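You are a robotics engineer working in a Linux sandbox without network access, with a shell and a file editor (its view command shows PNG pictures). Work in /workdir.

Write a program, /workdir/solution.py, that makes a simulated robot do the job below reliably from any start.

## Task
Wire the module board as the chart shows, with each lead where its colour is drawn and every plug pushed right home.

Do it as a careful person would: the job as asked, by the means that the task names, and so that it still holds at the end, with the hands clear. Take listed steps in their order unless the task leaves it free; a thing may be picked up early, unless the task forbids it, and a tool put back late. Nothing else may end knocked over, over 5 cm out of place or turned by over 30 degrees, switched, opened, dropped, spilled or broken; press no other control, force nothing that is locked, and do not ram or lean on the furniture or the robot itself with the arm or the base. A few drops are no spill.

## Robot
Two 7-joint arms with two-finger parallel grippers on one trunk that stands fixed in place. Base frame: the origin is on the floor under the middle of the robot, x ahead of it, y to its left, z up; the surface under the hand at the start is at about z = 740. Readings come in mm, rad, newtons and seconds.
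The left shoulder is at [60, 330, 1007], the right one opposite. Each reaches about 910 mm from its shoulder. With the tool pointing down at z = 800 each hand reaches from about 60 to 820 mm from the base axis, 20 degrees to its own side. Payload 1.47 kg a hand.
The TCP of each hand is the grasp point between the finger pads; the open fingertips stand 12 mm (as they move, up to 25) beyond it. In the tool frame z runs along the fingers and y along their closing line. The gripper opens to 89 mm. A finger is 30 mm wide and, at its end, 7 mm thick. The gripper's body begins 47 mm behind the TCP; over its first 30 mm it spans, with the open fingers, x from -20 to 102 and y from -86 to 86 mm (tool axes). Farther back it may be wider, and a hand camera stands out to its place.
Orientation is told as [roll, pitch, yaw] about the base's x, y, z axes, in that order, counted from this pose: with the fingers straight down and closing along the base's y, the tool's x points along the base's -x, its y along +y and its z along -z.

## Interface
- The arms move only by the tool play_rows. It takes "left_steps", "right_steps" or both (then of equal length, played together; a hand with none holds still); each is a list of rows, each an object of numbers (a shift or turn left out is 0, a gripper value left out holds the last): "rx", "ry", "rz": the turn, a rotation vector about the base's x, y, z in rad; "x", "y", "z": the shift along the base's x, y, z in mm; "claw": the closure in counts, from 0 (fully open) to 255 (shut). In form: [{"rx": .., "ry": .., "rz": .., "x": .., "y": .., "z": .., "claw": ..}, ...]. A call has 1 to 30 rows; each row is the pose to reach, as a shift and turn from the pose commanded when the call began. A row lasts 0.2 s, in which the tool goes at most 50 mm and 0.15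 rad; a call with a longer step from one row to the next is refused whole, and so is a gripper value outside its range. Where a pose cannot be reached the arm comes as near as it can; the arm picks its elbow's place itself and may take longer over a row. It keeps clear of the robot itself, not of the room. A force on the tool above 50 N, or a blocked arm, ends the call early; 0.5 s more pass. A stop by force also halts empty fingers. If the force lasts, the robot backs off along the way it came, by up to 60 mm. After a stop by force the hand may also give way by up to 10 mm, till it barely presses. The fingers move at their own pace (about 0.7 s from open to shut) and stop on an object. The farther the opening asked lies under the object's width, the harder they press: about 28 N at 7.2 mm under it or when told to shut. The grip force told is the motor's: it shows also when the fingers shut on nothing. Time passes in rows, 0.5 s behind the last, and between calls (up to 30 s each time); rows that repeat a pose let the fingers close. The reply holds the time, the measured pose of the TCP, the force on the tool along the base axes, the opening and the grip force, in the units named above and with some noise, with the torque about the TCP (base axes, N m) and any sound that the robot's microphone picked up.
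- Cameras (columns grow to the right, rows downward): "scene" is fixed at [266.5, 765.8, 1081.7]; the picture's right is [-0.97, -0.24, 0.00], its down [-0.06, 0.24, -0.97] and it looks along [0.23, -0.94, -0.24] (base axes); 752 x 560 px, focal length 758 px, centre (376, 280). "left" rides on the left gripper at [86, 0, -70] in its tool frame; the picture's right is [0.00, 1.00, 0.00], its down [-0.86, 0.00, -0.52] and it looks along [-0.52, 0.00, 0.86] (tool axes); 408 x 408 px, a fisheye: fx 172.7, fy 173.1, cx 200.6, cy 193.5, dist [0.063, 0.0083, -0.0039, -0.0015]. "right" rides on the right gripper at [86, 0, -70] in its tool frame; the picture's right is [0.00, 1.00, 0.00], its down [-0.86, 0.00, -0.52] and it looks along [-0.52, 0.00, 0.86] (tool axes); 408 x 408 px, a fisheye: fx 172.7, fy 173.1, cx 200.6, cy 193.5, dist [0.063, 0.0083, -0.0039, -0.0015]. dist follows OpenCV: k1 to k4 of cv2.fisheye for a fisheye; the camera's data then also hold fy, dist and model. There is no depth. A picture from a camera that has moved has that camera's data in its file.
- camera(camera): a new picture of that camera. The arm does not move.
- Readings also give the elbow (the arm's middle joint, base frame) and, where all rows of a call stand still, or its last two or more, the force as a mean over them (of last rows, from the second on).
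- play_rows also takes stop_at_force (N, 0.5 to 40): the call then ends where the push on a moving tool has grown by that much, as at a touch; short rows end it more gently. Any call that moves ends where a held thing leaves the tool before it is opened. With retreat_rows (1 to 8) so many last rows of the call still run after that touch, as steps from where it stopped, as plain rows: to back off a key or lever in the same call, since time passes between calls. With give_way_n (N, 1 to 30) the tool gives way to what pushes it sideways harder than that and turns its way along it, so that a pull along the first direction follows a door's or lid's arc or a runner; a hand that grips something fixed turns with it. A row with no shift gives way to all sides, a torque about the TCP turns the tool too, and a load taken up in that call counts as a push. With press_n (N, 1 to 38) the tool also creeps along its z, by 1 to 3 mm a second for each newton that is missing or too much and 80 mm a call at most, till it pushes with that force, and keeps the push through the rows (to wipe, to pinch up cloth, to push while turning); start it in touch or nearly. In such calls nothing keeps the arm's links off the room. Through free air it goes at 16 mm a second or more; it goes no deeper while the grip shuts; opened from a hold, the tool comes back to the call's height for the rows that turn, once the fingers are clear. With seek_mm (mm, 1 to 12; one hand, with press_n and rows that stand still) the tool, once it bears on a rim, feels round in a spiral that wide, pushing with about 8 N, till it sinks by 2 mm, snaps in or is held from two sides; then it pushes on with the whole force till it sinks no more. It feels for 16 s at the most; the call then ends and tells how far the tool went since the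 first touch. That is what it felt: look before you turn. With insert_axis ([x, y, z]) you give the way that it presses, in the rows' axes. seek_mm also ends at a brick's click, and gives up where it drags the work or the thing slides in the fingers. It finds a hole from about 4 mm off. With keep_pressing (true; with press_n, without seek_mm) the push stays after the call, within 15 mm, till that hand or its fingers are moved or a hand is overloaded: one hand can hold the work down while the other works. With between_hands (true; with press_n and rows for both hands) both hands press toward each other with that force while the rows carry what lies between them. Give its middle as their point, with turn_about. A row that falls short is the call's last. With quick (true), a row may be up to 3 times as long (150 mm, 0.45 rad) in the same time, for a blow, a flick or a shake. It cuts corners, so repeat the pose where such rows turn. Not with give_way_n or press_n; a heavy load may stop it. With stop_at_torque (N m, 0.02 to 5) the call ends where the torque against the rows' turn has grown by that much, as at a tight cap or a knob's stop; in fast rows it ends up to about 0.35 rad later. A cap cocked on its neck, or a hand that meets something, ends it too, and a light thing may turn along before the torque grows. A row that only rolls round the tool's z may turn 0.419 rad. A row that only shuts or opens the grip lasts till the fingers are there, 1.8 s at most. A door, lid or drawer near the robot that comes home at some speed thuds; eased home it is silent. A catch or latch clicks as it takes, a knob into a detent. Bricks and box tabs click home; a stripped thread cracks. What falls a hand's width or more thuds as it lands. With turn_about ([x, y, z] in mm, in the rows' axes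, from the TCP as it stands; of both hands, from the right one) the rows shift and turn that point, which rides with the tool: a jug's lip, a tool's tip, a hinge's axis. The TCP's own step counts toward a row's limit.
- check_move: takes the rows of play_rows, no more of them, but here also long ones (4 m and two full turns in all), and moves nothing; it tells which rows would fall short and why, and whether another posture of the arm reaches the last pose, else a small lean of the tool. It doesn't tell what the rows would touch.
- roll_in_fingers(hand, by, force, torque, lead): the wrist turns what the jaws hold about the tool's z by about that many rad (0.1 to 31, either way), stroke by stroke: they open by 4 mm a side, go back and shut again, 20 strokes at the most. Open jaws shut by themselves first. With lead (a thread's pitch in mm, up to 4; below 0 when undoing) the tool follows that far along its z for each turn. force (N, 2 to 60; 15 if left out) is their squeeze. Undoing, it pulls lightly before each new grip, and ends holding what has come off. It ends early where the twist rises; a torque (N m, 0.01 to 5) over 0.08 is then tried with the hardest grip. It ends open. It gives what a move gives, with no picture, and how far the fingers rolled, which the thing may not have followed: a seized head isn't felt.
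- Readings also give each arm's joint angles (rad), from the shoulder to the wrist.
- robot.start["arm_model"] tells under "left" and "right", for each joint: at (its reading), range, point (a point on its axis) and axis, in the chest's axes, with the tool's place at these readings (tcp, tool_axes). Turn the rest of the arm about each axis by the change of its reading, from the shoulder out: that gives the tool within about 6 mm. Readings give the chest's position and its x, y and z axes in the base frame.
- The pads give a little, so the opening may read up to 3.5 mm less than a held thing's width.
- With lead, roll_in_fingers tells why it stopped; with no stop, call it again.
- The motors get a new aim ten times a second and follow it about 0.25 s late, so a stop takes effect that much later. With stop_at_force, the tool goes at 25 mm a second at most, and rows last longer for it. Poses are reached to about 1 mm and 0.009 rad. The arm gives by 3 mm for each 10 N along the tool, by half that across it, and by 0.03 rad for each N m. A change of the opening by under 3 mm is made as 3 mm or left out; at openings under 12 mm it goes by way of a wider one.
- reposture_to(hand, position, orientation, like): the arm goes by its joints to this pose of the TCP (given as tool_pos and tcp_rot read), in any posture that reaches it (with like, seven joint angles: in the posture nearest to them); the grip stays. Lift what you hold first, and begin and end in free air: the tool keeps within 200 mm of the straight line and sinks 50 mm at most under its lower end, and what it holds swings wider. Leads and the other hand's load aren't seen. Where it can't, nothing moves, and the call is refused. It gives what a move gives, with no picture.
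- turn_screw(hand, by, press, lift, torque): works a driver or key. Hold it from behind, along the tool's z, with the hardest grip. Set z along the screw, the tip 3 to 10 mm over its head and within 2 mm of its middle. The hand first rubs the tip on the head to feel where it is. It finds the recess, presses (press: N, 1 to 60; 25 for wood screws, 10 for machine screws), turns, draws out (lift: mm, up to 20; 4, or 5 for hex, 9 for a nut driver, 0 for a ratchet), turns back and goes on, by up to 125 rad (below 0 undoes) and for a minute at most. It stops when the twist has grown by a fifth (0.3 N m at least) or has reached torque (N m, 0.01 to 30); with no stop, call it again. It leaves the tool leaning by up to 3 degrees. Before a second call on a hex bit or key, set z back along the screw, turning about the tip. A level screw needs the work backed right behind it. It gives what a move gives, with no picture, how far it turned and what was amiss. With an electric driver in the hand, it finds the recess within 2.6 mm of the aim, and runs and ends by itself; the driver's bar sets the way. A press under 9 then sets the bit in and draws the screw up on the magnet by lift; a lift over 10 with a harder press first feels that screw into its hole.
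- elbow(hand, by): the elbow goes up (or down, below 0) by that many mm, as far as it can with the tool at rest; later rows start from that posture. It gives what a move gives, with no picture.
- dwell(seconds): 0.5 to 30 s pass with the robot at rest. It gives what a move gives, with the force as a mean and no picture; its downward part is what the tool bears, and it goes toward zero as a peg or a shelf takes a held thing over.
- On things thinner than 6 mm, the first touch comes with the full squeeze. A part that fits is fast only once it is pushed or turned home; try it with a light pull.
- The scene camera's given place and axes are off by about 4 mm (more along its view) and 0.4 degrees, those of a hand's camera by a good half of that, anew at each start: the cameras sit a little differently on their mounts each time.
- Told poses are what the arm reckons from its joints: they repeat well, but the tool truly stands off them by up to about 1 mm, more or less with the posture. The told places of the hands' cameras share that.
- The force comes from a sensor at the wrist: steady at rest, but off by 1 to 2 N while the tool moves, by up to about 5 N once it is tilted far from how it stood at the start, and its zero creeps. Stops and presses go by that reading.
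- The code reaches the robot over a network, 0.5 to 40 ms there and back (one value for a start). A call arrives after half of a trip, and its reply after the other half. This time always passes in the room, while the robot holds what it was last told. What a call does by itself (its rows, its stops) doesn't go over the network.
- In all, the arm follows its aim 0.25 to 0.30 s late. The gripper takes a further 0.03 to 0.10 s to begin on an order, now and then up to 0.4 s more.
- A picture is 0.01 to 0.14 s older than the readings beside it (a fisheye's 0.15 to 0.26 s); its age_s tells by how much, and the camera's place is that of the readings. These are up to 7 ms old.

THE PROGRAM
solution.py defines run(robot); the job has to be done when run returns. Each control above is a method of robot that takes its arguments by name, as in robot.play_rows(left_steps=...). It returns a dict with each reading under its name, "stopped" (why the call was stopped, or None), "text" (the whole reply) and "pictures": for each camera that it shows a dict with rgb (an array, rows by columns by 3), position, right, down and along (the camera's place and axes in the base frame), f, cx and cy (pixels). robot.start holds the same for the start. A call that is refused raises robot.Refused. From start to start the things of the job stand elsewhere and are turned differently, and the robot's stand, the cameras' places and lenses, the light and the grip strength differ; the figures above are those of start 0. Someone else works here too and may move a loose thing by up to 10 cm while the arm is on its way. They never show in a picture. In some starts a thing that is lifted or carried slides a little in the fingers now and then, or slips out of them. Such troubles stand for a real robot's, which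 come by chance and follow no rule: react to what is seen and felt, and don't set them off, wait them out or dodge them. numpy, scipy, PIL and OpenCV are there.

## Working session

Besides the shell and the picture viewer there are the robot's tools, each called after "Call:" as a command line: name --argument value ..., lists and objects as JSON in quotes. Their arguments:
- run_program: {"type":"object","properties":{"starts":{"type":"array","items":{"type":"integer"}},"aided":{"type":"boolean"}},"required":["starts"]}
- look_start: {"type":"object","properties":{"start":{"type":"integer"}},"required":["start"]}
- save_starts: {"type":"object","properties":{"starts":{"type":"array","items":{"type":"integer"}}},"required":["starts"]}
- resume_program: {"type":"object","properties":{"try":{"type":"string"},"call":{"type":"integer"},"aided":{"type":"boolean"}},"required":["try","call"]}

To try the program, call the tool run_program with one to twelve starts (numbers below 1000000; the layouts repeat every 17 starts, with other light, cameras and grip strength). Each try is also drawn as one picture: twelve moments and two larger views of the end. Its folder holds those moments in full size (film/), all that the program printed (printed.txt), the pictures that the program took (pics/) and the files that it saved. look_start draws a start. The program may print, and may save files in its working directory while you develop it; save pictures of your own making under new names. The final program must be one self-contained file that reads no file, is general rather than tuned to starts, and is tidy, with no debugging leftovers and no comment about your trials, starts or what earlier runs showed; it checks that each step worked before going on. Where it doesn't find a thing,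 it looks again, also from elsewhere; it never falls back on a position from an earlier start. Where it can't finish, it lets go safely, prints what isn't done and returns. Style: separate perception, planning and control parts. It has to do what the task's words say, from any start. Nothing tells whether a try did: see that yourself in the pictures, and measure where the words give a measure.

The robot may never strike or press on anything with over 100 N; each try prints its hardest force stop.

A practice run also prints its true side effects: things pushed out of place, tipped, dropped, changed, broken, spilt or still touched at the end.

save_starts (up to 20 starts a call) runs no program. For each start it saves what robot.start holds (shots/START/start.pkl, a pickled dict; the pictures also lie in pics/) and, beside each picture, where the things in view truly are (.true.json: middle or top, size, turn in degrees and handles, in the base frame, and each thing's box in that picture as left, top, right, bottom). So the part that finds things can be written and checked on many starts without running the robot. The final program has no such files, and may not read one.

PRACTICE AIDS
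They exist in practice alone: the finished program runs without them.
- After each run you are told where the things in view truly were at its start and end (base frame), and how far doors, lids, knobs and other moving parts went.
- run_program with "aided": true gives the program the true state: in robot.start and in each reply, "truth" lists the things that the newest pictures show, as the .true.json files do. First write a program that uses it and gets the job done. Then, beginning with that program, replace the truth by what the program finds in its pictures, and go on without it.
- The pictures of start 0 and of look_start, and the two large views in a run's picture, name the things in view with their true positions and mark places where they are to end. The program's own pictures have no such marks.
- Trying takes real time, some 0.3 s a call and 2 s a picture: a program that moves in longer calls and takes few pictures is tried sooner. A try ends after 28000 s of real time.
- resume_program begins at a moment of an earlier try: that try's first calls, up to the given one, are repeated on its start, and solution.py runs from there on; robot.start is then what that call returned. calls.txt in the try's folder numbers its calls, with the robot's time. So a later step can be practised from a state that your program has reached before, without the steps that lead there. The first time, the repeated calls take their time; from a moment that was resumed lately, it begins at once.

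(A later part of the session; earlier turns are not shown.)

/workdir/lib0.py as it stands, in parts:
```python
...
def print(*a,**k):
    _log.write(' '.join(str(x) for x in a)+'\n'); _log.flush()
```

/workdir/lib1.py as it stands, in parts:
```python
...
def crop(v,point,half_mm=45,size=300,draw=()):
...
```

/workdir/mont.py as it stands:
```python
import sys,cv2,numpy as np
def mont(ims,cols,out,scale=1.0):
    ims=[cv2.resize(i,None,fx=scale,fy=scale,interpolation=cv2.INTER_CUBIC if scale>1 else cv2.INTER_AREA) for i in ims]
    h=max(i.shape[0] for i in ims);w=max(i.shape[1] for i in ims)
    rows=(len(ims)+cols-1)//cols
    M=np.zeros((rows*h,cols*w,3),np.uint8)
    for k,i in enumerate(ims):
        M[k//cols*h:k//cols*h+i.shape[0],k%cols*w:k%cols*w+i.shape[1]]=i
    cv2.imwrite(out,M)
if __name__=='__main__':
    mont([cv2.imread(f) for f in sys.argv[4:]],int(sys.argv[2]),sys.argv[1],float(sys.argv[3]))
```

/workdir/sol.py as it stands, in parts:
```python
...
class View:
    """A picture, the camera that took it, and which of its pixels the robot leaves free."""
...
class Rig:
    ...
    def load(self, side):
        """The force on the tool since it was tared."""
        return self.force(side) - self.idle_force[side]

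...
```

Call:
run_program --starts '[46,47,48,49,50,51,52,53,54,55,56,57]' --aided false

```text
start 46: the program ran to its end; ended at 1923 s after 1172 calls; force stops 0; side effects: none; picture: runs/038_start46/film.png
truly, at the start (base frame, mm): red lead middle [382.0, 250.0, 743.0]; red plug middle [485.0, 264.0, 747.0], turned -95.0 degrees; red plug middle [480.0, 218.0, 747.0], turned -95.0 degrees; yellow lead middle [377.0, -121.0, 743.0]; yellow plug middle [476.0, -89.0, 747.0], turned -85.0 degrees; yellow plug middle [480.0, -135.0, 747.0], turned -85.0 degrees; green lead middle [351.0, -239.0, 743.0]; green plug middle [440.0, -188.0, 747.0], turned -73.0 degrees; green plug middle [453.0, -232.0, 747.0], turned -73.0 degrees; black lead middle [359.0, 38.0, 744.0]; black plug middle [431.0, 111.0, 747.0], turned -59.0 degrees; black plug middle [455.0, 72.0, 747.0], turned -58.0 degrees; blue lead middle [393.0, 8.0, 744.0]; blue plug middle [501.0, -3.0, 747.0], turned -107.0 degrees; blue plug middle [474.0, -47.0, 747.0], turned -107.0 degrees
truly, at the end (base frame, mm): red lead middle [600.0, 146.0, 806.0]; red plug middle [602.0, 122.0, 789.0], turned -91.0 degrees; red plug middle [602.0, 220.0, 788.0], turned 74.0 degrees; yellow lead middle [601.0, 93.0, 806.0]; yellow plug middle [602.0, 24.0, 788.0], turned 87.0 degrees; yellow plug middle [602.0, 172.0, 788.0], turned -1.0 degrees; green lead middle [628.0, -102.0, 864.0]; green plug middle [602.0, -24.0, 788.0], turned 75.0 degrees; green plug middle [602.0, -172.0, 788.0], turned -12.0 degrees; black lead middle [611.0, -141.0, 824.0]; black plug middle [602.0, -122.0, 788.0], turned 91.0 degrees; black plug middle [602.0, -220.0, 788.0], turned -27.0 degrees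; blue lead middle [585.0, 34.0, 797.0]; blue plug middle [602.0, 74.0, 788.0], turned -91.0 degrees; blue plug middle [602.0, -74.0, 788.0], turned 119.0 degrees; spacer pillar middle [397.0, 525.0, 762.0], turned -90.0 degrees
Setback with the red lead: the plug is not between the fingers.
Setback with the red lead: the plug slipped out of the fingers.
Setback with the red lead: the plug slipped out of the fingers.
The board is wired, with every plug home.

start 47: the program ran to its end; ended at 1011 s after 639 calls; force stops 0; side effects: none; picture: runs/038_start47/film.png
truly, at the start (base frame, mm): red lead middle [513.0, 314.0, 743.0]; red plug middle [611.0, 281.0, 747.0], turned -122.0 degrees; red plug middle [586.0, 241.0, 747.0], turned -122.0 degrees; yellow lead middle [490.0, -92.0, 745.0]; yellow plug middle [568.0, -31.0, 747.0], turned -64.0 degrees; yellow plug middle [587.0, -56.0, 747.0], turned -60.0 degrees; green lead middle [502.0, -133.0, 743.0]; green plug middle [608.0, -120.0, 747.0], turned -94.0 degrees; green plug middle [596.0, -165.0, 747.0], turned -93.0 degrees; black lead middle [494.0, 122.0, 743.0]; black plug middle [580.0, 178.0, 747.0], turned -70.0 degrees; black plug middle [596.0, 135.0, 747.0], turned -70.0 degrees; blue lead middle [468.0, 38.0, 743.0]; blue plug middle [562.0, 80.0, 747.0], turned -79.0 degrees; blue plug middle [571.0, 35.0, 747.0], turned -79.0 degrees; spacer pillar middle [497.0, 575.0, 762.0], turned -90.0 degrees
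truly, at the end (base frame, mm): red lead middle [736.0, 227.0, 870.0]; red plug middle [702.0, 270.0, 788.0], turned -180.0 degrees; red plug middle [702.0, 172.0, 788.0], turned 121.0 degrees; yellow lead middle [697.0, 127.0, 814.0]; yellow plug middle [702.0, 74.0, 788.0], turned 74.0 degrees; yellow plug middle [702.0, 221.0, 788.0], turned 12.0 degrees; green lead middle [739.0, -47.0, 867.0]; green plug middle [702.0, -122.0, 788.0], turned 90.0 degrees; green plug middle [702.0, 26.0, 788.0], turned 89.0 degrees; black lead middle [720.0, -116.0, 822.0]; black plug middle [702.0, -170.0, 788.0], turned 89.0 degrees; black plug middle [702.0, -72.0, 788.0], turned 90.0 degrees; blue lead middle [700.0, 72.0, 818.0]; blue plug middle [702.0, 124.0, 788.0], turned 90.0 degrees; blue plug middle [702.0, -24.0, 788.0], turned 93.0 degrees; spacer pillar middle [497.0, 575.0, 762.0], turned -90.0 degrees
The board is wired, with every plug home.

start 48: the program ran to its end; ended at 908 s after 582 calls; force stops 0; side effects: none; picture: runs/038_start48/film.png
truly, at the start (base frame, mm): red lead middle [460.0, 122.0, 743.0]; red plug middle [562.0, 136.0, 747.0], turned -95.0 degrees; red plug middle [558.0, 91.0, 747.0], turned -95.0 degrees; yellow lead middle [415.0, -159.0, 743.0]; yellow plug middle [518.0, -151.0, 747.0], turned -99.0 degrees; yellow plug middle [511.0, -197.0, 747.0], turned -99.0 degrees; green lead middle [377.0, -299.0, 743.0]; green plug middle [477.0, -272.0, 747.0], turned -88.0 degrees; green plug middle [478.0, -318.0, 747.0], turned -88.0 degrees; black lead middle [467.0, 9.0, 743.0]; black plug middle [570.0, 13.0, 747.0], turned -101.0 degrees; black plug middle [561.0, -32.0, 747.0], turned -101.0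 degrees; blue lead middle [460.0, -95.0, 743.0]; blue plug middle [560.0, -72.0, 747.0], turned -90.0 degrees; blue plug middle [560.0, -118.0, 747.0], turned -90.0 degrees
truly, at the end (base frame, mm): red lead middle [689.0, 70.0, 862.0]; red plug middle [652.0, 120.0, 788.0], turned 93.0 degrees; red plug middle [652.0, 22.0, 788.0], turned 90.0 degrees; yellow lead middle [661.0, -15.0, 818.0]; yellow plug middle [652.0, -76.0, 788.0], turned 89.0 degrees; yellow plug middle [652.0, 72.0, 788.0], turned -1.0 degrees; green lead middle [660.0, -213.0, 817.0]; green plug middle [652.0, -272.0, 788.0], turned 74.0 degrees; green plug middle [652.0, -124.0, 788.0], turned -3.0 degrees; black lead middle [652.0, -233.0, 814.0]; black plug middle [652.0, -320.0, 788.0], turned -165.0 degrees; black plug middle [652.0, -222.0, 788.0], turned 120.0 degrees; blue lead middle [694.0, -102.0, 804.0]; blue plug middle [652.0, -26.0, 788.0], turned 180.0 degrees; blue plug middle [652.0, -174.0, 788.0], turned 105.0 degrees; spacer pillar middle [447.0, 425.0, 762.0], turned -90.0 degrees
Setback with the green lead: the plug is not where it was.
The board is wired, with every plug home.

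start 49: the program ran to its end; ended at 984 s after 624 calls; force stops 0; side effects: none; picture: runs/038_start49/film.png
truly, at the start (base frame, mm): red lead middle [399.0, 180.0, 743.0]; red plug middle [502.0, 174.0, 747.0], turned -106.0 degrees; red plug middle [489.0, 130.0, 747.0], turned -106.0 degrees; yellow lead middle [413.0, -187.0, 743.0]; yellow plug middle [512.0, -156.0, 747.0], turned -85.0 degrees; yellow plug middle [515.0, -202.0, 747.0], turned -85.0 degrees; green lead middle [417.0, -284.0, 743.0]; green plug middle [518.0, -300.0, 747.0], turned -112.0 degrees; green plug middle [501.0, -342.0, 747.0], turned -112.0 degrees; black lead middle [388.0, -44.0, 744.0]; black plug middle [457.0, 25.0, 747.0], turned -58.0 degrees; black plug middle [485.0, -3.0, 747.0], turned -60.0 degrees; blue lead middle [401.0, -85.0, 744.0]; blue plug middle [508.0, -72.0, 747.0], turned -89.0 degrees; blue plug middle [493.0, -118.0, 747.0], turned -95.0 degrees
truly, at the end (base frame, mm): red lead middle [632.0, 64.0, 878.0]; red plug middle [602.0, 22.0, 788.0], turned 90.0 degrees; red plug middle [602.0, 120.0, 788.0], turned 60.0 degrees; yellow lead middle [612.0, -17.0, 813.0]; yellow plug middle [602.0, -76.0, 788.0], turned 90.0 degrees; yellow plug middle [602.0, 72.0, 788.0], turned -1.0 degrees; green lead middle [649.0, -197.0, 854.0]; green plug middle [602.0, -272.0, 788.0], turned 90.0 degrees; green plug middle [602.0, -124.0, 788.0], turned 90.0 degrees; black lead middle [640.0, -273.0, 874.0]; black plug middle [602.0, -320.0, 788.0], turned 121.0 degrees; black plug middle [602.0, -222.0, 788.0], turned 75.0 degrees; blue lead middle [648.0, -98.0, 853.0]; blue plug middle [602.0, -174.0, 788.0], turned 179.0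 degrees; blue plug middle [602.0, -26.0, 788.0], turned 72.0 degrees; spacer pillar middle [397.0, 425.0, 762.0], turned -90.0 degrees
The board is wired, with every plug home.

start 50: the program ran to its end; ended at 1766 s after 1165 calls; force stops 1, the hardest at 50 N; side effects: none; picture: runs/038_start50/film.png
truly, at the start (base frame, mm): red lead middle [407.0, 269.0, 743.0]; red plug middle [507.0, 295.0, 747.0], turned -88.0 degrees; red plug middle [508.0, 249.0, 747.0], turned -88.0 degrees; yellow lead middle [417.0, -66.0, 757.0]; yellow plug middle [514.0, -37.0, 748.0], turned -161.0 degrees; yellow plug middle [516.0, -68.0, 747.0], turned -22.0 degrees; green lead middle [468.0, -166.0, 743.0]; green plug middle [568.0, -146.0, 747.0], turned -92.0 degrees; green plug middle [567.0, -192.0, 747.0], turned -92.0 degrees; black lead middle [463.0, 116.0, 743.0]; black plug middle [544.0, 179.0, 747.0], turned -65.0 degrees; black plug middle [563.0, 138.0, 747.0], turned -65.0 degrees; blue lead middle [415.0, 19.0, 743.0]; blue plug middle [505.0, 76.0, 747.0], turned -66.0 degrees; blue plug middle [512.0, 32.0, 747.0], turned -67.0 degrees
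truly, at the end (base frame, mm): red lead middle [702.0, 215.0, 860.0]; red plug middle [652.0, 172.0, 788.0], turned 74.0 degrees; red plug middle [652.0, 270.0, 788.0], turned 74.0 degrees; yellow lead middle [666.0, 136.0, 821.0]; yellow plug middle [652.0, 74.0, 788.0], turned 91.0 degrees; yellow plug middle [652.0, 222.0, 788.0], turned -4.0 degrees; green lead middle [694.0, -46.0, 862.0]; green plug middle [652.0, -122.0, 788.0], turned 90.0 degrees; green plug middle [652.0, 26.0, 788.0], turned 88.0 degrees; black lead middle [691.0, -124.0, 872.0]; black plug middle [652.0, -170.0, 788.0], turned 105.0 degrees; black plug middle [652.0, -72.0, 788.0], turned 76.0 degrees; blue lead middle [599.0, 45.0, 801.0]; blue plug middle [557.0, 58.0, 747.0], turned 159.0 degrees; blue plug middle [652.0, -24.0, 788.0], turned 93.0 degrees; spacer pillar middle [447.0, 575.0, 762.0], turned -90.0 degrees
Setback with the blue lead: the plug is not between the fingers.
Setback with the blue lead: the plug is not between the fingers.
There is no blue plug in socket 4 from the left.

start 51: the program ran to its end; ended at 1344 s after 824 calls; force stops 0; side effects: none; picture: runs/038_start51/film.png
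truly, at the start (base frame, mm): red lead middle [431.0, 213.0, 743.0]; red plug middle [535.0, 213.0, 747.0], turned -103.0 degrees; red plug middle [524.0, 168.0, 747.0], turned -103.0 degrees; yellow lead middle [456.0, -147.0, 743.0]; yellow plug middle [559.0, -138.0, 747.0], turned -98.0 degrees; yellow plug middle [553.0, -184.0, 747.0], turned -98.0 degrees; green lead middle [430.0, -316.0, 743.0]; green plug middle [500.0, -241.0, 747.0], turned -56.0 degrees; green plug middle [526.0, -279.0, 747.0], turned -56.0 degrees; black lead middle [425.0, 76.0, 743.0]; black plug middle [521.0, 112.0, 747.0], turned -83.0 degrees; black plug middle [527.0, 66.0, 747.0], turned -83.0 degrees; blue lead middle [463.0, -2.0, 743.0]; blue plug middle [565.0, 8.0, 747.0], turned -97.0 degrees; blue plug middle [559.0, -37.0, 747.0], turned -97.0 degrees
truly, at the end (base frame, mm): red lead middle [689.0, 118.0, 871.0]; red plug middle [652.0, 170.0, 788.0], turned -76.0 degrees; red plug middle [652.0, 72.0, 788.0], turned 106.0 degrees; yellow lead middle [659.0, 31.0, 821.0]; yellow plug middle [652.0, -26.0, 788.0], turned 75.0 degrees; yellow plug middle [652.0, 122.0, 788.0], turned 94.0 degrees; green lead middle [691.0, -161.0, 821.0]; green plug middle [652.0, -74.0, 788.0], turned 179.0 degrees; green plug middle [652.0, -222.0, 788.0], turned 105.0 degrees; black lead middle [652.0, -219.0, 815.0]; black plug middle [652.0, -270.0, 788.0], turned -93.0 degrees; black plug middle [652.0, -172.0, 788.0], turned 89.0 degrees; blue lead middle [649.0, -24.0, 819.0]; blue plug middle [652.0, 24.0, 788.0], turned 91.0 degrees; blue plug middle [652.0, -124.0, 788.0], turned 90.0 degrees; spacer pillar middle [447.0, 475.0, 762.0], turned -90.0 degrees
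Setback with the black lead: the plug is not where it was.
Setback with the red lead: the plug is not between the fingers.
Setback with the black lead: the plug did not find its socket.
The board is wired, with every plug home.

start 52: the program ran to its end; ended at 1392 s after 856 calls; force stops 0; side effects: none; picture: runs/038_start52/film.png
truly, at the start (base frame, mm): red lead middle [400.0, 339.0, 743.0]; red plug middle [503.0, 342.0, 747.0], turned -101.0 degrees; red plug middle [494.0, 297.0, 747.0], turned -101.0 degrees; yellow lead middle [456.0, 50.0, 743.0]; yellow plug middle [557.0, 31.0, 747.0], turned -110.0 degrees; yellow plug middle [540.0, -11.0, 747.0], turned -114.0 degrees; green lead middle [407.0, -72.0, 743.0]; green plug middle [509.0, -66.0, 747.0], turned -100.0 degrees; green plug middle [501.0, -112.0, 747.0], turned -100.0 degrees; black lead middle [443.0, 190.0, 743.0]; black plug middle [540.0, 225.0, 747.0], turned -83.0 degrees; black plug middle [545.0, 179.0, 747.0], turned -84.0 degrees; blue lead middle [426.0, 148.0, 745.0]; blue plug middle [531.0, 131.0, 747.0], turned -106.0 degrees; blue plug middle [509.0, 98.0, 747.0], turned -108.0 degrees
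truly, at the end (base frame, mm): red lead middle [710.0, 270.0, 828.0]; red plug middle [652.0, 222.0, 788.0], turned 91.0 degrees; red plug middle [652.0, 320.0, 788.0], turned -1.0 degrees; yellow lead middle [646.0, 176.0, 819.0]; yellow plug middle [652.0, 124.0, 788.0], turned 90.0 degrees; yellow plug middle [652.0, 272.0, 788.0], turned -93.0 degrees; green lead middle [687.0, 4.0, 869.0]; green plug middle [652.0, -72.0, 788.0], turned 91.0 degrees; green plug middle [652.0, 76.0, 788.0], turned 90.0 degrees; black lead middle [643.0, -43.0, 818.0]; black plug middle [652.0, -22.0, 788.0], turned 92.0 degrees; black plug middle [652.0, -120.0, 788.0], turned 2.0 degrees; blue lead middle [648.0, 75.0, 805.0]; blue plug middle [652.0, 174.0, 788.0], turned 179.0 degrees; blue plug middle [652.0, 26.0, 788.0], turned 92.0 degrees; spacer pillar middle [447.0, 625.0, 762.0], turned -90.0 degrees
The board is wired, with every plug home.

start 53: the program ran to its end; ended at 3431 s after 2243 calls; force stops 1, the hardest at 59 N; side effects: none; picture: runs/038_start53/film.png
truly, at the start (base frame, mm): red lead middle [382.0, 270.0, 743.0]; red plug middle [485.0, 275.0, 747.0], turned -100.0 degrees; red plug middle [477.0, 230.0, 747.0], turned -100.0 degrees; yellow lead middle [361.0, -34.0, 743.0]; yellow plug middle [462.0, -11.0, 747.0], turned -91.0 degrees; yellow plug middle [462.0, -57.0, 747.0], turned -90.0 degrees; green lead middle [332.0, -157.0, 743.0]; green plug middle [427.0, -119.0, 747.0], turned -81.0 degrees; green plug middle [434.0, -164.0, 747.0], turned -81.0 degrees; black lead middle [370.0, 178.0, 743.0]; black plug middle [472.0, 181.0, 747.0], turned -101.0 degrees; black plug middle [463.0, 136.0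, 747.0], turned -101.0 degrees; blue lead middle [406.0, 13.0, 744.0]; blue plug middle [480.0, 84.0, 747.0], turned -59.0 degrees; blue plug middle [504.0, 44.0, 747.0], turned -60.0 degrees
truly, at the end (base frame, mm): red lead middle [624.0, 226.0, 882.0]; red plug middle [602.0, 172.0, 788.0], turned 105.0 degrees; red plug middle [602.0, 270.0, 788.0], turned 122.0 degrees; yellow lead middle [619.0, 135.0, 870.0]; yellow plug middle [602.0, 74.0, 788.0], turned 89.0 degrees; yellow plug middle [602.0, 222.0, 788.0], turned 14.0 degrees; green lead middle [649.0, -42.0, 854.0]; green plug middle [602.0, -122.0, 788.0], turned 120.0 degrees; green plug middle [602.0, 26.0, 788.0], turned 91.0 degrees; black lead middle [608.0, -111.0, 836.0]; black plug middle [602.0, -170.0, 788.0], turned 59.0 degrees; black plug middle [602.0, -72.0, 788.0], turned -105.0 degrees; blue lead middle [596.0, 9.0, 811.0]; blue plug middle [602.0, 124.0, 791.0], turned 54.0 degrees; blue plug middle [602.0, -24.0, 789.0], turned 93.0 degrees; spacer pillar middle [397.0, 575.0, 762.0], turned -90.0 degrees
Setback with the black lead: the plug is held back.
Setback with the black lead: the plug is not where it was.
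Setback with the black lead: the plug is not where it was.
Setback with the black lead: the cord or the arm is held back.
Setback with the black lead: the cord or the arm is held back.
Setback with the black lead: the cord or the arm is held back.
Setback with the black lead: the plug is held back.
Setback with the black lead: the plug is held back.
Setback with the black lead: the cord or the arm is held back.
Setback with the black lead: the cord or the arm is held back.
Setback with the black lead: the cord or the arm is held back.
Setback with the black lead: the plug is held back.
Setback with the black lead: the plug is not where it was.
Setback with the black lead: the plug is held back.
Setback with the black lead: the plug did not find its socket.
Setback with the black lead: the plug is held back.
Setback with the black lead: the plug did not stay in its socket.
The blue plug in socket 4 from the left may not be right home.
The green plug in socket 6 from the left may not be right home.
The blue plug in socket 7 from the left may not be right home.

start 54: the program ran to its end; ended at 1377 s after 855 calls; force stops 0; side effects: none; picture: runs/038_start54/film.png
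truly, at the start (base frame, mm): red lead middle [361.0, 349.0, 743.0]; red plug middle [463.0, 334.0, 747.0], turned -111.0 degrees; red plug middle [446.0, 291.0, 747.0], turned -111.0 degrees; yellow lead middle [354.0, -18.0, 743.0]; yellow plug middle [445.0, 31.0, 747.0], turned -75.0 degrees; yellow plug middle [457.0, -14.0, 747.0], turned -75.0 degrees; green lead middle [408.0, -161.0, 743.0]; green plug middle [498.0, -112.0, 747.0], turned -74.0 degrees; green plug middle [510.0, -156.0, 747.0], turned -74.0 degrees; black lead middle [414.0, 268.0, 743.0]; black plug middle [514.0, 239.0, 747.0], turned -122.0 degrees; black plug middle [490.0, 200.0, 747.0], turned -122.0 degrees; blue lead middle [381.0, 140.0, 743.0]; blue plug middle [484.0, 144.0, 747.0], turned -101.0 degrees; blue plug middle [475.0, 99.0, 747.0], turned -101.0 degrees; wiring chart middle [836.0, 193.0, 873.0], turned -91.0 degrees
truly, at the end (base frame, mm): red lead middle [615.0, 264.0, 883.0]; red plug middle [602.0, 320.0, 788.0], turned 60.0 degrees; red plug middle [602.0, 222.0, 788.0], turned -73.0 degrees; yellow lead middle [613.0, 192.0, 809.0]; yellow plug middle [602.0, 124.0, 788.0], turned 106.0 degrees; yellow plug middle [602.0, 272.0, 788.0], turned 124.0 degrees; green lead middle [602.0, -21.0, 823.0]; green plug middle [602.0, 76.0, 788.0], turned 175.0 degrees; green plug middle [602.0, -72.0, 788.0], turned 75.0 degrees; black lead middle [634.0, -62.0, 876.0]; black plug middle [602.0, -120.0, 788.0], turned 119.0 degrees; black plug middle [602.0, -22.0, 788.0], turned 90.0 degrees; blue lead middle [644.0, 87.0, 824.0]; blue plug middle [602.0, 174.0, 788.0], turned -179.0 degrees; blue plug middle [602.0, 26.0, 788.0], turned 91.0 degrees; spacer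 pillar middle [397.0, 625.0, 762.0], turned -90.0 degrees
Setback with the green lead: the plug is not where it was.
Setback with the red lead: no way to the plug.
Setback with the red lead: the plug did not stay in its socket.
The board is wired, with every plug home.

start 55: the program ran to its end; ended at 1558 s after 986 calls; force stops 0; side effects: none; picture: runs/038_start55/film.png
truly, at the start (base frame, mm): red lead middle [377.0, 221.0, 743.0]; red plug middle [468.0, 271.0, 747.0], turned -74.0 degrees; red plug middle [480.0, 227.0, 747.0], turned -74.0 degrees; yellow lead middle [455.0, -105.0, 743.0]; yellow plug middle [533.0, -38.0, 747.0], turned -63.0 degrees; yellow plug middle [555.0, -79.0, 747.0], turned -63.0 degrees; green lead middle [374.0, -147.0, 744.0]; green plug middle [469.0, -106.0, 747.0], turned -80.0 degrees; green plug middle [477.0, -151.0, 747.0], turned -79.0 degrees; black lead middle [429.0, 194.0, 744.0]; black plug middle [530.0, 176.0, 747.0], turned -113.0 degrees; black plug middle [512.0, 134.0, 747.0], turned -113.0 degrees; blue lead middle [462.0, 30.0, 743.0]; blue plug middle [560.0, 60.0, 747.0], turned -86.0 degrees; blue plug middle [563.0, 14.0, 747.0], turned -86.0 degrees
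truly, at the end (base frame, mm): red lead middle [650.0, 201.0, 815.0]; red plug middle [652.0, 270.0, 788.0], turned -105.0 degrees; red plug middle [652.0, 172.0, 788.0], turned 90.0 degrees; yellow lead middle [653.0, 119.0, 814.0]; yellow plug middle [652.0, 74.0, 788.0], turned 95.0 degrees; yellow plug middle [652.0, 222.0, 788.0], turned -15.0 degrees; green lead middle [682.0, -63.0, 820.0]; green plug middle [652.0, -122.0, 788.0], turned 91.0 degrees; green plug middle [652.0, 26.0, 788.0], turned 0.0 degrees; black lead middle [645.0, -88.0, 812.0]; black plug middle [652.0, -170.0, 789.0], turned -104.0 degrees; black plug middle [652.0, -72.0, 788.0], turned 123.0 degrees; blue lead middle [645.0, 33.0, 804.0]; blue plug middle [652.0, 124.0, 788.0], turned 179.0 degrees; blue plug middle [652.0, -24.0, 788.0], turned 91.0 degrees; spacer pillar middle [447.0, 575.0, 762.0], turned -90.0 degrees
The board is wired, with every plug home.

start 56: the program ran to its end; ended at 805 s after 550 calls; force stops 0; side effects: none; picture: runs/038_start56/film.png
truly, at the start (base frame, mm): red lead middle [419.0, 220.0, 743.0]; red plug middle [515.0, 180.0, 747.0], turned -126.0 degrees; red plug middle [488.0, 143.0, 747.0], turned -126.0 degrees; yellow lead middle [424.0, -142.0, 743.0]; yellow plug middle [527.0, -139.0, 747.0], turned -101.0 degrees; yellow plug middle [518.0, -184.0, 747.0], turned -101.0 degrees; green lead middle [463.0, -281.0, 743.0]; green plug middle [562.0, -255.0, 747.0], turned -88.0 degrees; green plug middle [564.0, -300.0, 747.0], turned -88.0 degrees; black lead middle [430.0, 65.0, 743.0]; black plug middle [532.0, 63.0, 747.0], turned -105.0 degrees; black plug middle [521.0, 18.0, 747.0], turned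 -105.0 degrees; blue lead middle [415.0, -41.0, 743.0]; blue plug middle [517.0, -28.0, 747.0], turned -95.0 degrees; blue plug middle [513.0, -73.0, 747.0], turned -95.0 degrees
truly, at the end (base frame, mm): red lead middle [691.0, 125.0, 873.0]; red plug middle [652.0, 72.0, 788.0], turned 106.0 degrees; red plug middle [652.0, 170.0, 788.0], turned 75.0 degrees; yellow lead middle [680.0, 48.0, 859.0]; yellow plug middle [652.0, 122.0, 788.0], turned 90.0 degrees; yellow plug middle [652.0, -26.0, 788.0], turned 90.0 degrees; green lead middle [688.0, -147.0, 869.0]; green plug middle [652.0, -222.0, 788.0], turned 105.0 degrees; green plug middle [652.0, -74.0, 788.0], turned 91.0 degrees; black lead middle [665.0, -219.0, 813.0]; black plug middle [652.0, -270.0, 788.0], turned -180.0 degrees; black plug middle [652.0, -172.0, 788.0], turned 90.0 degrees; blue lead middle [653.0, -71.0, 812.0]; blue plug middle [652.0, 24.0, 788.0], turned 177.0 degrees; blue plug middle [652.0, -124.0, 788.0], turned 89.0 degrees; spacer pillar middle [447.0, 475.0, 762.0], turned -90.0 degrees
The board is wired, with every plug home.

start 57: the program ran to its end; ended at 1172 s after 737 calls; force stops 0; side effects: none; picture: runs/038_start57/film.png
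truly, at the start (base frame, mm): red lead middle [371.0, 322.0, 743.0]; red plug middle [474.0, 331.0, 747.0], turned -98.0 degrees; red plug middle [467.0, 285.0, 747.0], turned -98.0 degrees; yellow lead middle [384.0, -25.0, 745.0]; yellow plug middle [480.0, 20.0, 747.0], turned -77.0 degrees; yellow plug middle [484.0, -25.0, 747.0], turned -76.0 degrees; green lead middle [401.0, -92.0, 744.0]; green plug middle [501.0, -112.0, 747.0], turned -114.0 degrees; green plug middle [484.0, -155.0, 747.0], turned -116.0 degrees; black lead middle [378.0, 212.0, 743.0]; black plug middle [481.0, 214.0, 747.0], turned -102.0 degrees; black plug middle [472.0, 169.0, 747.0], turned -102.0 degrees; blue lead middle [409.0, 73.0, 743.0]; blue plug middle [501.0, 120.0, 747.0], turned -76.0 degrees; blue plug middle [512.0, 76.0, 747.0], turned -76.0 degrees; spacer pillar middle [397.0, 625.0, 762.0], turned -90.0 degrees
truly, at the end (base frame, mm): red lead middle [603.0, 262.0, 885.0]; red plug middle [602.0, 320.0, 788.0], turned 60.0 degrees; red plug middle [602.0, 222.0, 788.0], turned -78.0 degrees; yellow lead middle [599.0, 174.0, 811.0]; yellow plug middle [602.0, 124.0, 788.0], turned 74.0 degrees; yellow plug middle [602.0, 272.0, 788.0], turned -4.0 degrees; green lead middle [647.0, -11.0, 819.0]; green plug middle [602.0, -72.0, 788.0], turned 75.0 degrees; green plug middle [602.0, 76.0, 788.0], turned 15.0 degrees; black lead middle [595.0, -95.0, 811.0]; black plug middle [602.0, -23.0, 788.0], turned 163.0 degrees; black plug middle [602.0, -120.0, 788.0], turned 90.0 degrees; blue lead middle [598.0, 83.0, 812.0]; blue plug middle [602.0, 174.0, 788.0], turned 179.0 degrees; blue plug middle [602.0, 26.0, 788.0], turned 90.0 degrees; spacer pillar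 middle [397.0, 625.0, 762.0], turned -90.0 degrees
Setback with the red lead: no way to the plug.
The board is wired, with every plug home.
```

```bash
cd /workdir; ls runs/038_start50 runs/038_start50/film; ls runs/038_start50/pics | wc -l; ls runs/038_start50/pics | tail -8; sed -n '1,3p;600,604p' runs/038_start50/calls.txt | cut -c1-400; cat lib1.py
```

```text
runs/038_start50:
calls.txt
film
film.png
pics
printed.txt
solution.py

runs/038_start50/film:
00_0s.png
01_102s.png
02_248s.png
03_555s.png
04_768s.png
05_997s.png
06_1271s.png
07_1362s.png
08_1474s.png
09_1659s.png
10_1737s.png
11_1766s.png
260
974_left.json
974_left.png
978_left.json
978_left.png
981_left.json
981_left.png
982_scene.json
982_scene.png
1 1.4 s play_rows
2 2.8 s play_rows
3 3.8 s dwell
600 937.4 s play_rows
601 939.4 s reposture_to
602 941.3 s reposture_to
603 943.4 s reposture_to
604 945.5 s reposture_to
import sys,pickle,glob,cv2,numpy as np
sys.path.insert(0,'/workdir')
import sol as S
from mont import mont
class FakeRobot:
    def __init__(s,start): s.start=start
def load(d):
    board,mounts,whites,start=pickle.load(open(d+'/state.pkl','rb'))
    rig=S.Rig(FakeRobot(start))
    def view(n):
        c,p,st,T=pickle.load(open(f'{d}/v{int(n):03d}.pkl','rb')); p=dict(p); p['rgb']=cv2.imdecode(p['rgb'],1)
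        rig.state=st; v=S.View(c,p,rig.outline()); v.remount(mounts[c]); v.truth=T; v.state=st
        return v
    return board,mounts,whites,rig,view
def crop(v,point,half_mm=45,size=300,draw=()):
    c=v.project(np.array(point)); h=half_mm/v.pixel_size(np.array(point)); k=size/2/h
    M=np.array([[k,0,size/2-k*c[0]],[0,k,size/2-k*c[1]]])
    im=cv2.warpAffine(v.rgb.astype(np.uint8),M,(size,size),flags=cv2.INTER_CUBIC)[...,::-1].copy()
    for pts,col in draw:
        px=v.project(pts)*k+M[:,2]
        cv2.polylines(im,[(cv2.convexHull(px.astype(np.float32))*8).round().astype(np.int32)],True,col,1,cv2.LINE_AA,3)
    return im
```

View /workdir/runs/038_start50/film.png

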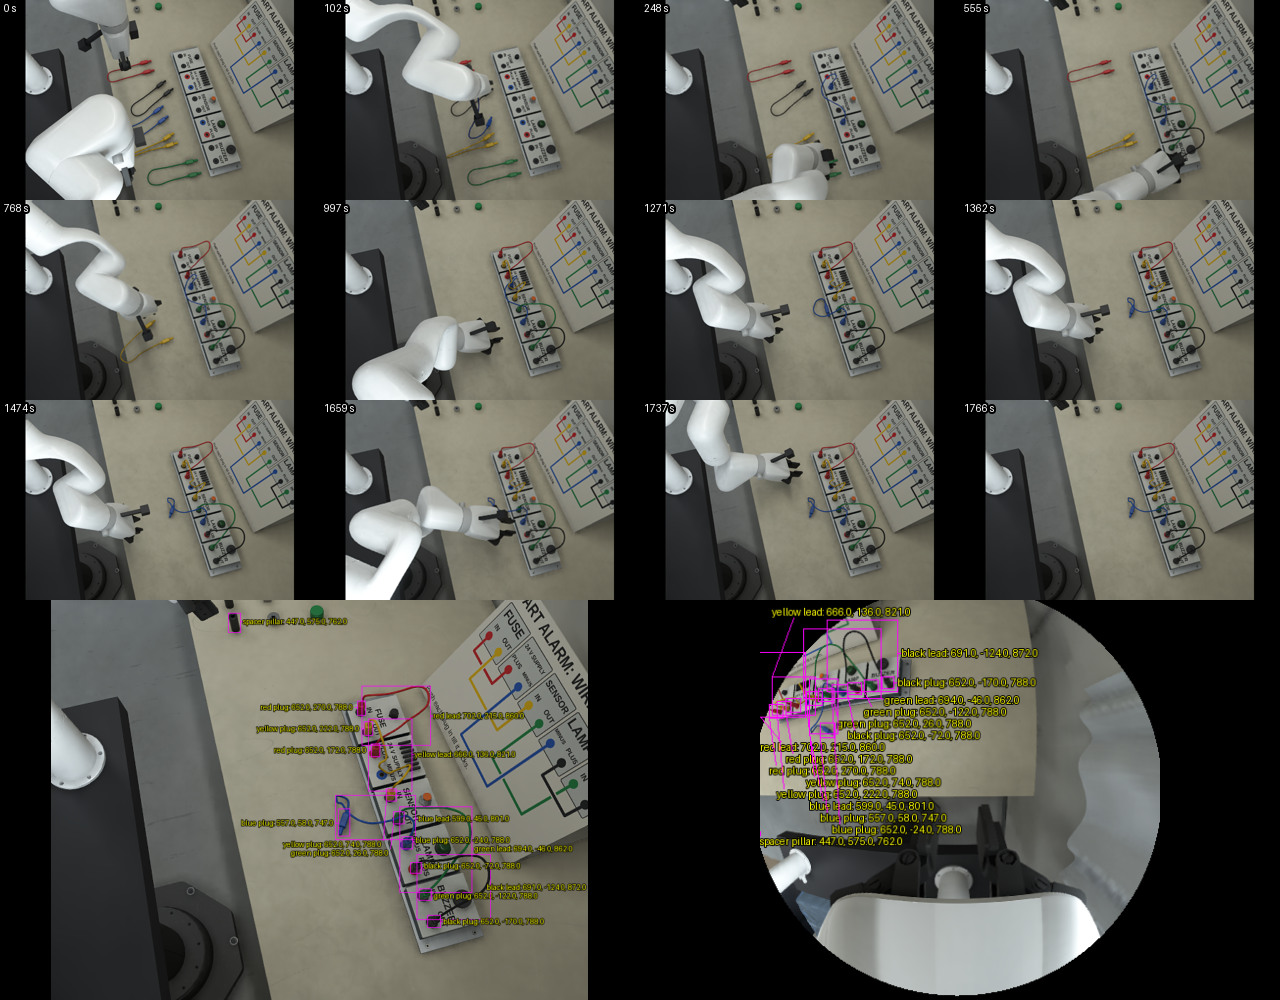

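```bash
cd /workdir && cat mont.py; python3 - <<'EOF'
import cv2,glob
from mont import mont
fs=sorted(glob.glob('runs/038_start50/film/*.png'))
print(cv2.imread(fs[0]).shape)
ims=[]
for f in fs[2:11]:
    im=cv2.imread(f); h,w=im.shape[:2]
    c=im[int(h*.2):int(h*.75),int(w*.42):int(w*.85)]
    c=cv2.resize(c,None,fx=480/c.shape[1],fy=480/c.shape[1],interpolation=cv2.INTER_CUBIC); cv2.putText(c,f[-12:],(2,14),0,.5,(0,255,255)); ims.append(c)
mont(ims,3,'v/m.png',1)
EOF
python3 - <<'EOF'
import re
L=open('/workdir/runs/038_start50/calls.txt').read().split('\n')
out=[];prev=None
for l in L:
    if not l: continue
    n,t,_,k=l.split()[:4]
    if float(t)>930:
        out.append({'play_rows':'p','reposture_to':'r','dwell':'d','camera':'C[%s@%s]'%(n,t)}[k])
print(''.join(out))
EOF
```

```text
import sys,cv2,numpy as np
def mont(ims,cols,out,scale=1.0):
    ims=[cv2.resize(i,None,fx=scale,fy=scale,interpolation=cv2.INTER_CUBIC if scale>1 else cv2.INTER_AREA) for i in ims]
    h=max(i.shape[0] for i in ims);w=max(i.shape[1] for i in ims)
    rows=(len(ims)+cols-1)//cols
    M=np.zeros((rows*h,cols*w,3),np.uint8)
    for k,i in enumerate(ims):
        M[k//cols*h:k//cols*h+i.shape[0],k%cols*w:k%cols*w+i.shape[1]]=i
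    cv2.imwrite(out,M)
if __name__=='__main__':
    mont([cv2.imread(f) for f in sys.argv[4:]],int(sys.argv[2]),sys.argv[1],float(sys.argv[3]))
(400, 640, 3)
dppprrrrrpppppppppprrrrrdC[622@976.5]C[623@976.6]rrrrdC[629@985.1]C[630@985.1]rrrrrrdC[638@997.1]C[639@997.1]rdC[642@999.4]C[643@999.4]rrrrrrppppppppppdppppppppppppppppppppppppppppppppppppppppppppdpppppppppppppppdpppppppppppppppprdC[740@1161.7]C[741@1161.7]rdC[744@1164.2]C[745@1164.2]rdC[748@1168.1]rrdC[752@1174.4]rrdC[756@1178.7]rdC[759@1181.2]C[760@1181.2]rrpppppppppprrrrrrrrrrdpppppppppppppppppppprdC[806@1250.2]C[807@1250.2]rdC[810@1254.3]rdC[813@1256.7]rpppppprdC[823@1270.5]C[824@1270.5]rdC[827@1274.2]C[828@1274.2]rrdC[832@1281.1]rrdC[836@1285.9]rrdC[840@1289.6]rdC[843@1292.1]C[844@1292.1]rrppppppppppprrrrrrrrrrdpppppppppppppppppppprdC[891@1362.2]C[892@1362.2]rdC[895@1366.4]rdC[898@1369.0]rpppppprdC[908@1382.2]C[909@1382.2]rdC[912@1385.1]C[913@1385.1]rrdC[917@1391.3]rrdC[921@1396.2]rrdC[925@1399.9]rdC[928@1403.0]C[929@1403.0]rrppppppppppprrrrrrrrrrdpppppppppppppppppppprdC[976@1473.7]C[977@1473.7]rdC[980@1476.7]C[981@1476.8]rdC[984@1480.9]rrdC[988@1485.6]rrdC[992@1491.0]rdC[995@1494.1]C[996@1494.1]rrrrpppppppppprrrpppppppppprpppppppppprrpppppppppprpppppppppppppppppppppprrrrrpppppppppprrpppppppppprrrpppppppppprrdC[1113@1710.1]C[1114@1710.1]rdC[1117@1712.7]C[1118@1712.7]rdC[1121@1715.5]rrdC[1125@1720.0]rrdC[1129@1725.3]rdC[1132@1727.8]C[1133@1727.8]rrrrdC[1139@1737.3]C[1140@1737.3]rrrrdC[1146@1746.0]C[1147@1746.0]rrrrrrdC[1155@1757.9]C[1156@1757.9]rdC[1159@1760.2]C[1160@1760.2]rrr
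```

View /workdir/v/m.png

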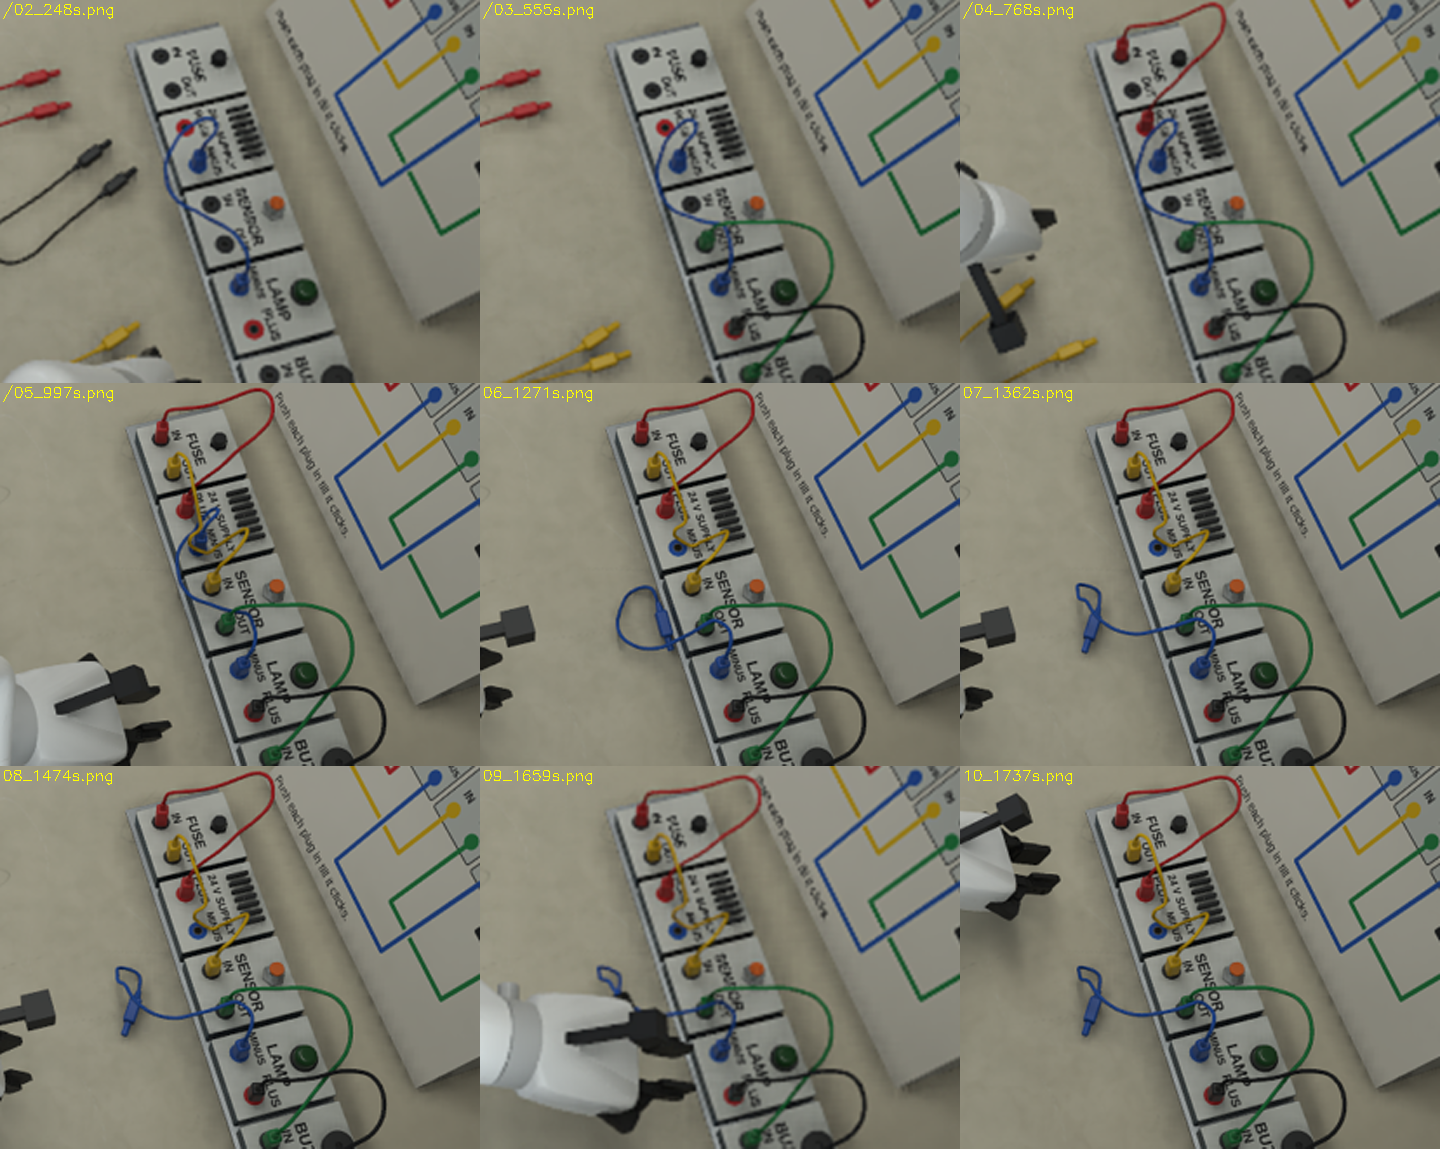

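View /workdir/runs/038_start53/film.png

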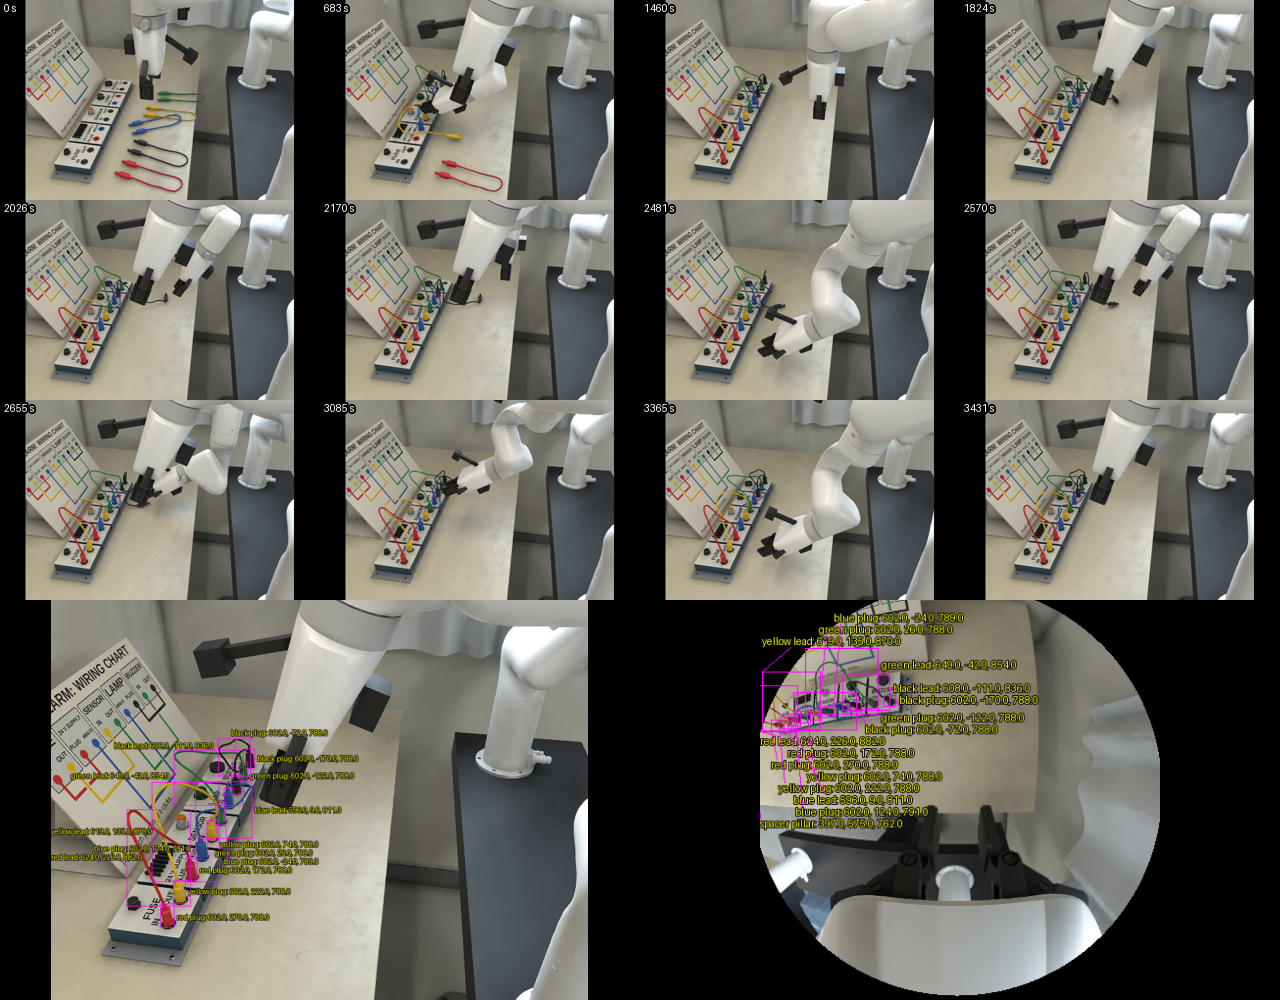

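```bash
cd /workdir && ls runs/038_start50/pics | grep png | sort -n | tr '\n' ' '; cat runs/038_start50/pics/629_*.json | head -c 900; cat > crop2.py <<'EOF'
import sys,json,glob,cv2,numpy as np
import sol as S
from lib1 import crop
from mont import mont
def pview(d,n):
    f=glob.glob(f'{d}/pics/{int(n):03d}_*.png')[0]; j=json.load(open(f[:-4]+'.json')); j['rgb']=cv2.imread(f)[...,::-1]
    return S.View(f[:-4].split('_')[-1],j,())
if __name__=='__main__':
    d=sys.argv[1]; P=[float(x) for x in sys.argv[2].split(',')]; half=float(sys.argv[3]); ims=[]
    for n in sys.argv[4:]:
        v=pview(d,n); im=crop(v,P,half,400); cv2.putText(im,n+v.camera,(2,14),0,.5,(0,255,255)); ims.append(im)
    mont(ims,4,'v/m.png',1)
EOF
python3 crop2.py runs/038_start50 652,124,790 75 622 623 629 630 638 639 740 741
```

```text
000_left.png 000_right.png 000_scene.png 004_left.png 006_right.png 007_scene.png 014_left.png 019_left.png 024_left.png 028_left.png 040_right.png 045_right.png 049_right.png 052_right.png 058_scene.png 061_right.png 062_scene.png 067_left.png 071_left.png 120_left.png 121_scene.png 125_left.png 129_left.png 179_left.png 180_scene.png 185_right.png 189_right.png 232_right.png 233_scene.png 237_right.png 241_right.png 299_right.png 300_scene.png 305_left.png 308_left.png 352_left.png 353_scene.png 358_right.png 361_right.png 403_right.png 404_scene.png 408_left.png 411_left.png 453_left.png 454_scene.png 458_left.png 461_left.png 500_left.png 501_scene.png 504_left.png 505_scene.png 510_left.png 513_left.png 532_left.png 533_scene.png 537_left.png 540_left.png 581_left.png 582_scene.png 585_left.png 588_left.png 671_left.png 672_scene.png 678_left.png 679_scene.png 687_right.png 688_scene.png 691_right.png 692_scene.png 791_left.png 792_scene.png 795_left.png 796_scene.png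 799_left.png 803_left.png 807_left.png 810_left.png 811_scene.png 858_left.png 859_scene.png 862_left.png 865_left.png 875_left.png 876_scene.png 879_left.png 880_scene.png 884_left.png 888_left.png 892_left.png 895_left.png 896_scene.png 944_left.png 945_scene.png 948_left.png 951_left.png 961_left.png 962_scene.png 965_left.png 966_scene.png 970_left.png 974_left.png 978_left.png 981_left.png 982_scene.png 1029_left.png 1030_scene.png 1033_left.png 1034_scene.png 1037_left.png 1041_left.png 1045_left.png 1048_left.png 1049_scene.png 1168_right.png 1169_scene.png 1172_right.png 1173_scene.png 1176_right.png 1180_right.png 1184_right.png 1187_right.png 1188_scene.png 1194_left.png 1195_scene.png 1201_left.png 1202_scene.png 1210_right.png 1211_scene.png 1214_right.png 1215_scene.png cat: 'runs/038_start50/pics/629_*.json': No such file or directory
Traceback (most recent call last):
  File "/workdir/crop2.py", line 11, in <module>
    v=pview(d,n); im=crop(v,P,half,400); cv2.putText(im,n+v.camera,(2,14),0,.5,(0,255,255)); ims.append(im)
  File "/workdir/crop2.py", line 6, in pview
    f=glob.glob(f'{d}/pics/{int(n):03d}_*.png')[0]; j=json.load(open(f[:-4]+'.json')); j['rgb']=cv2.imread(f)[...,::-1]
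      ~~~~~~~~~~~~~~~~~~~~~~~~~~~~~~~~~~~~~~~~~^^^
IndexError: list index out of range
```

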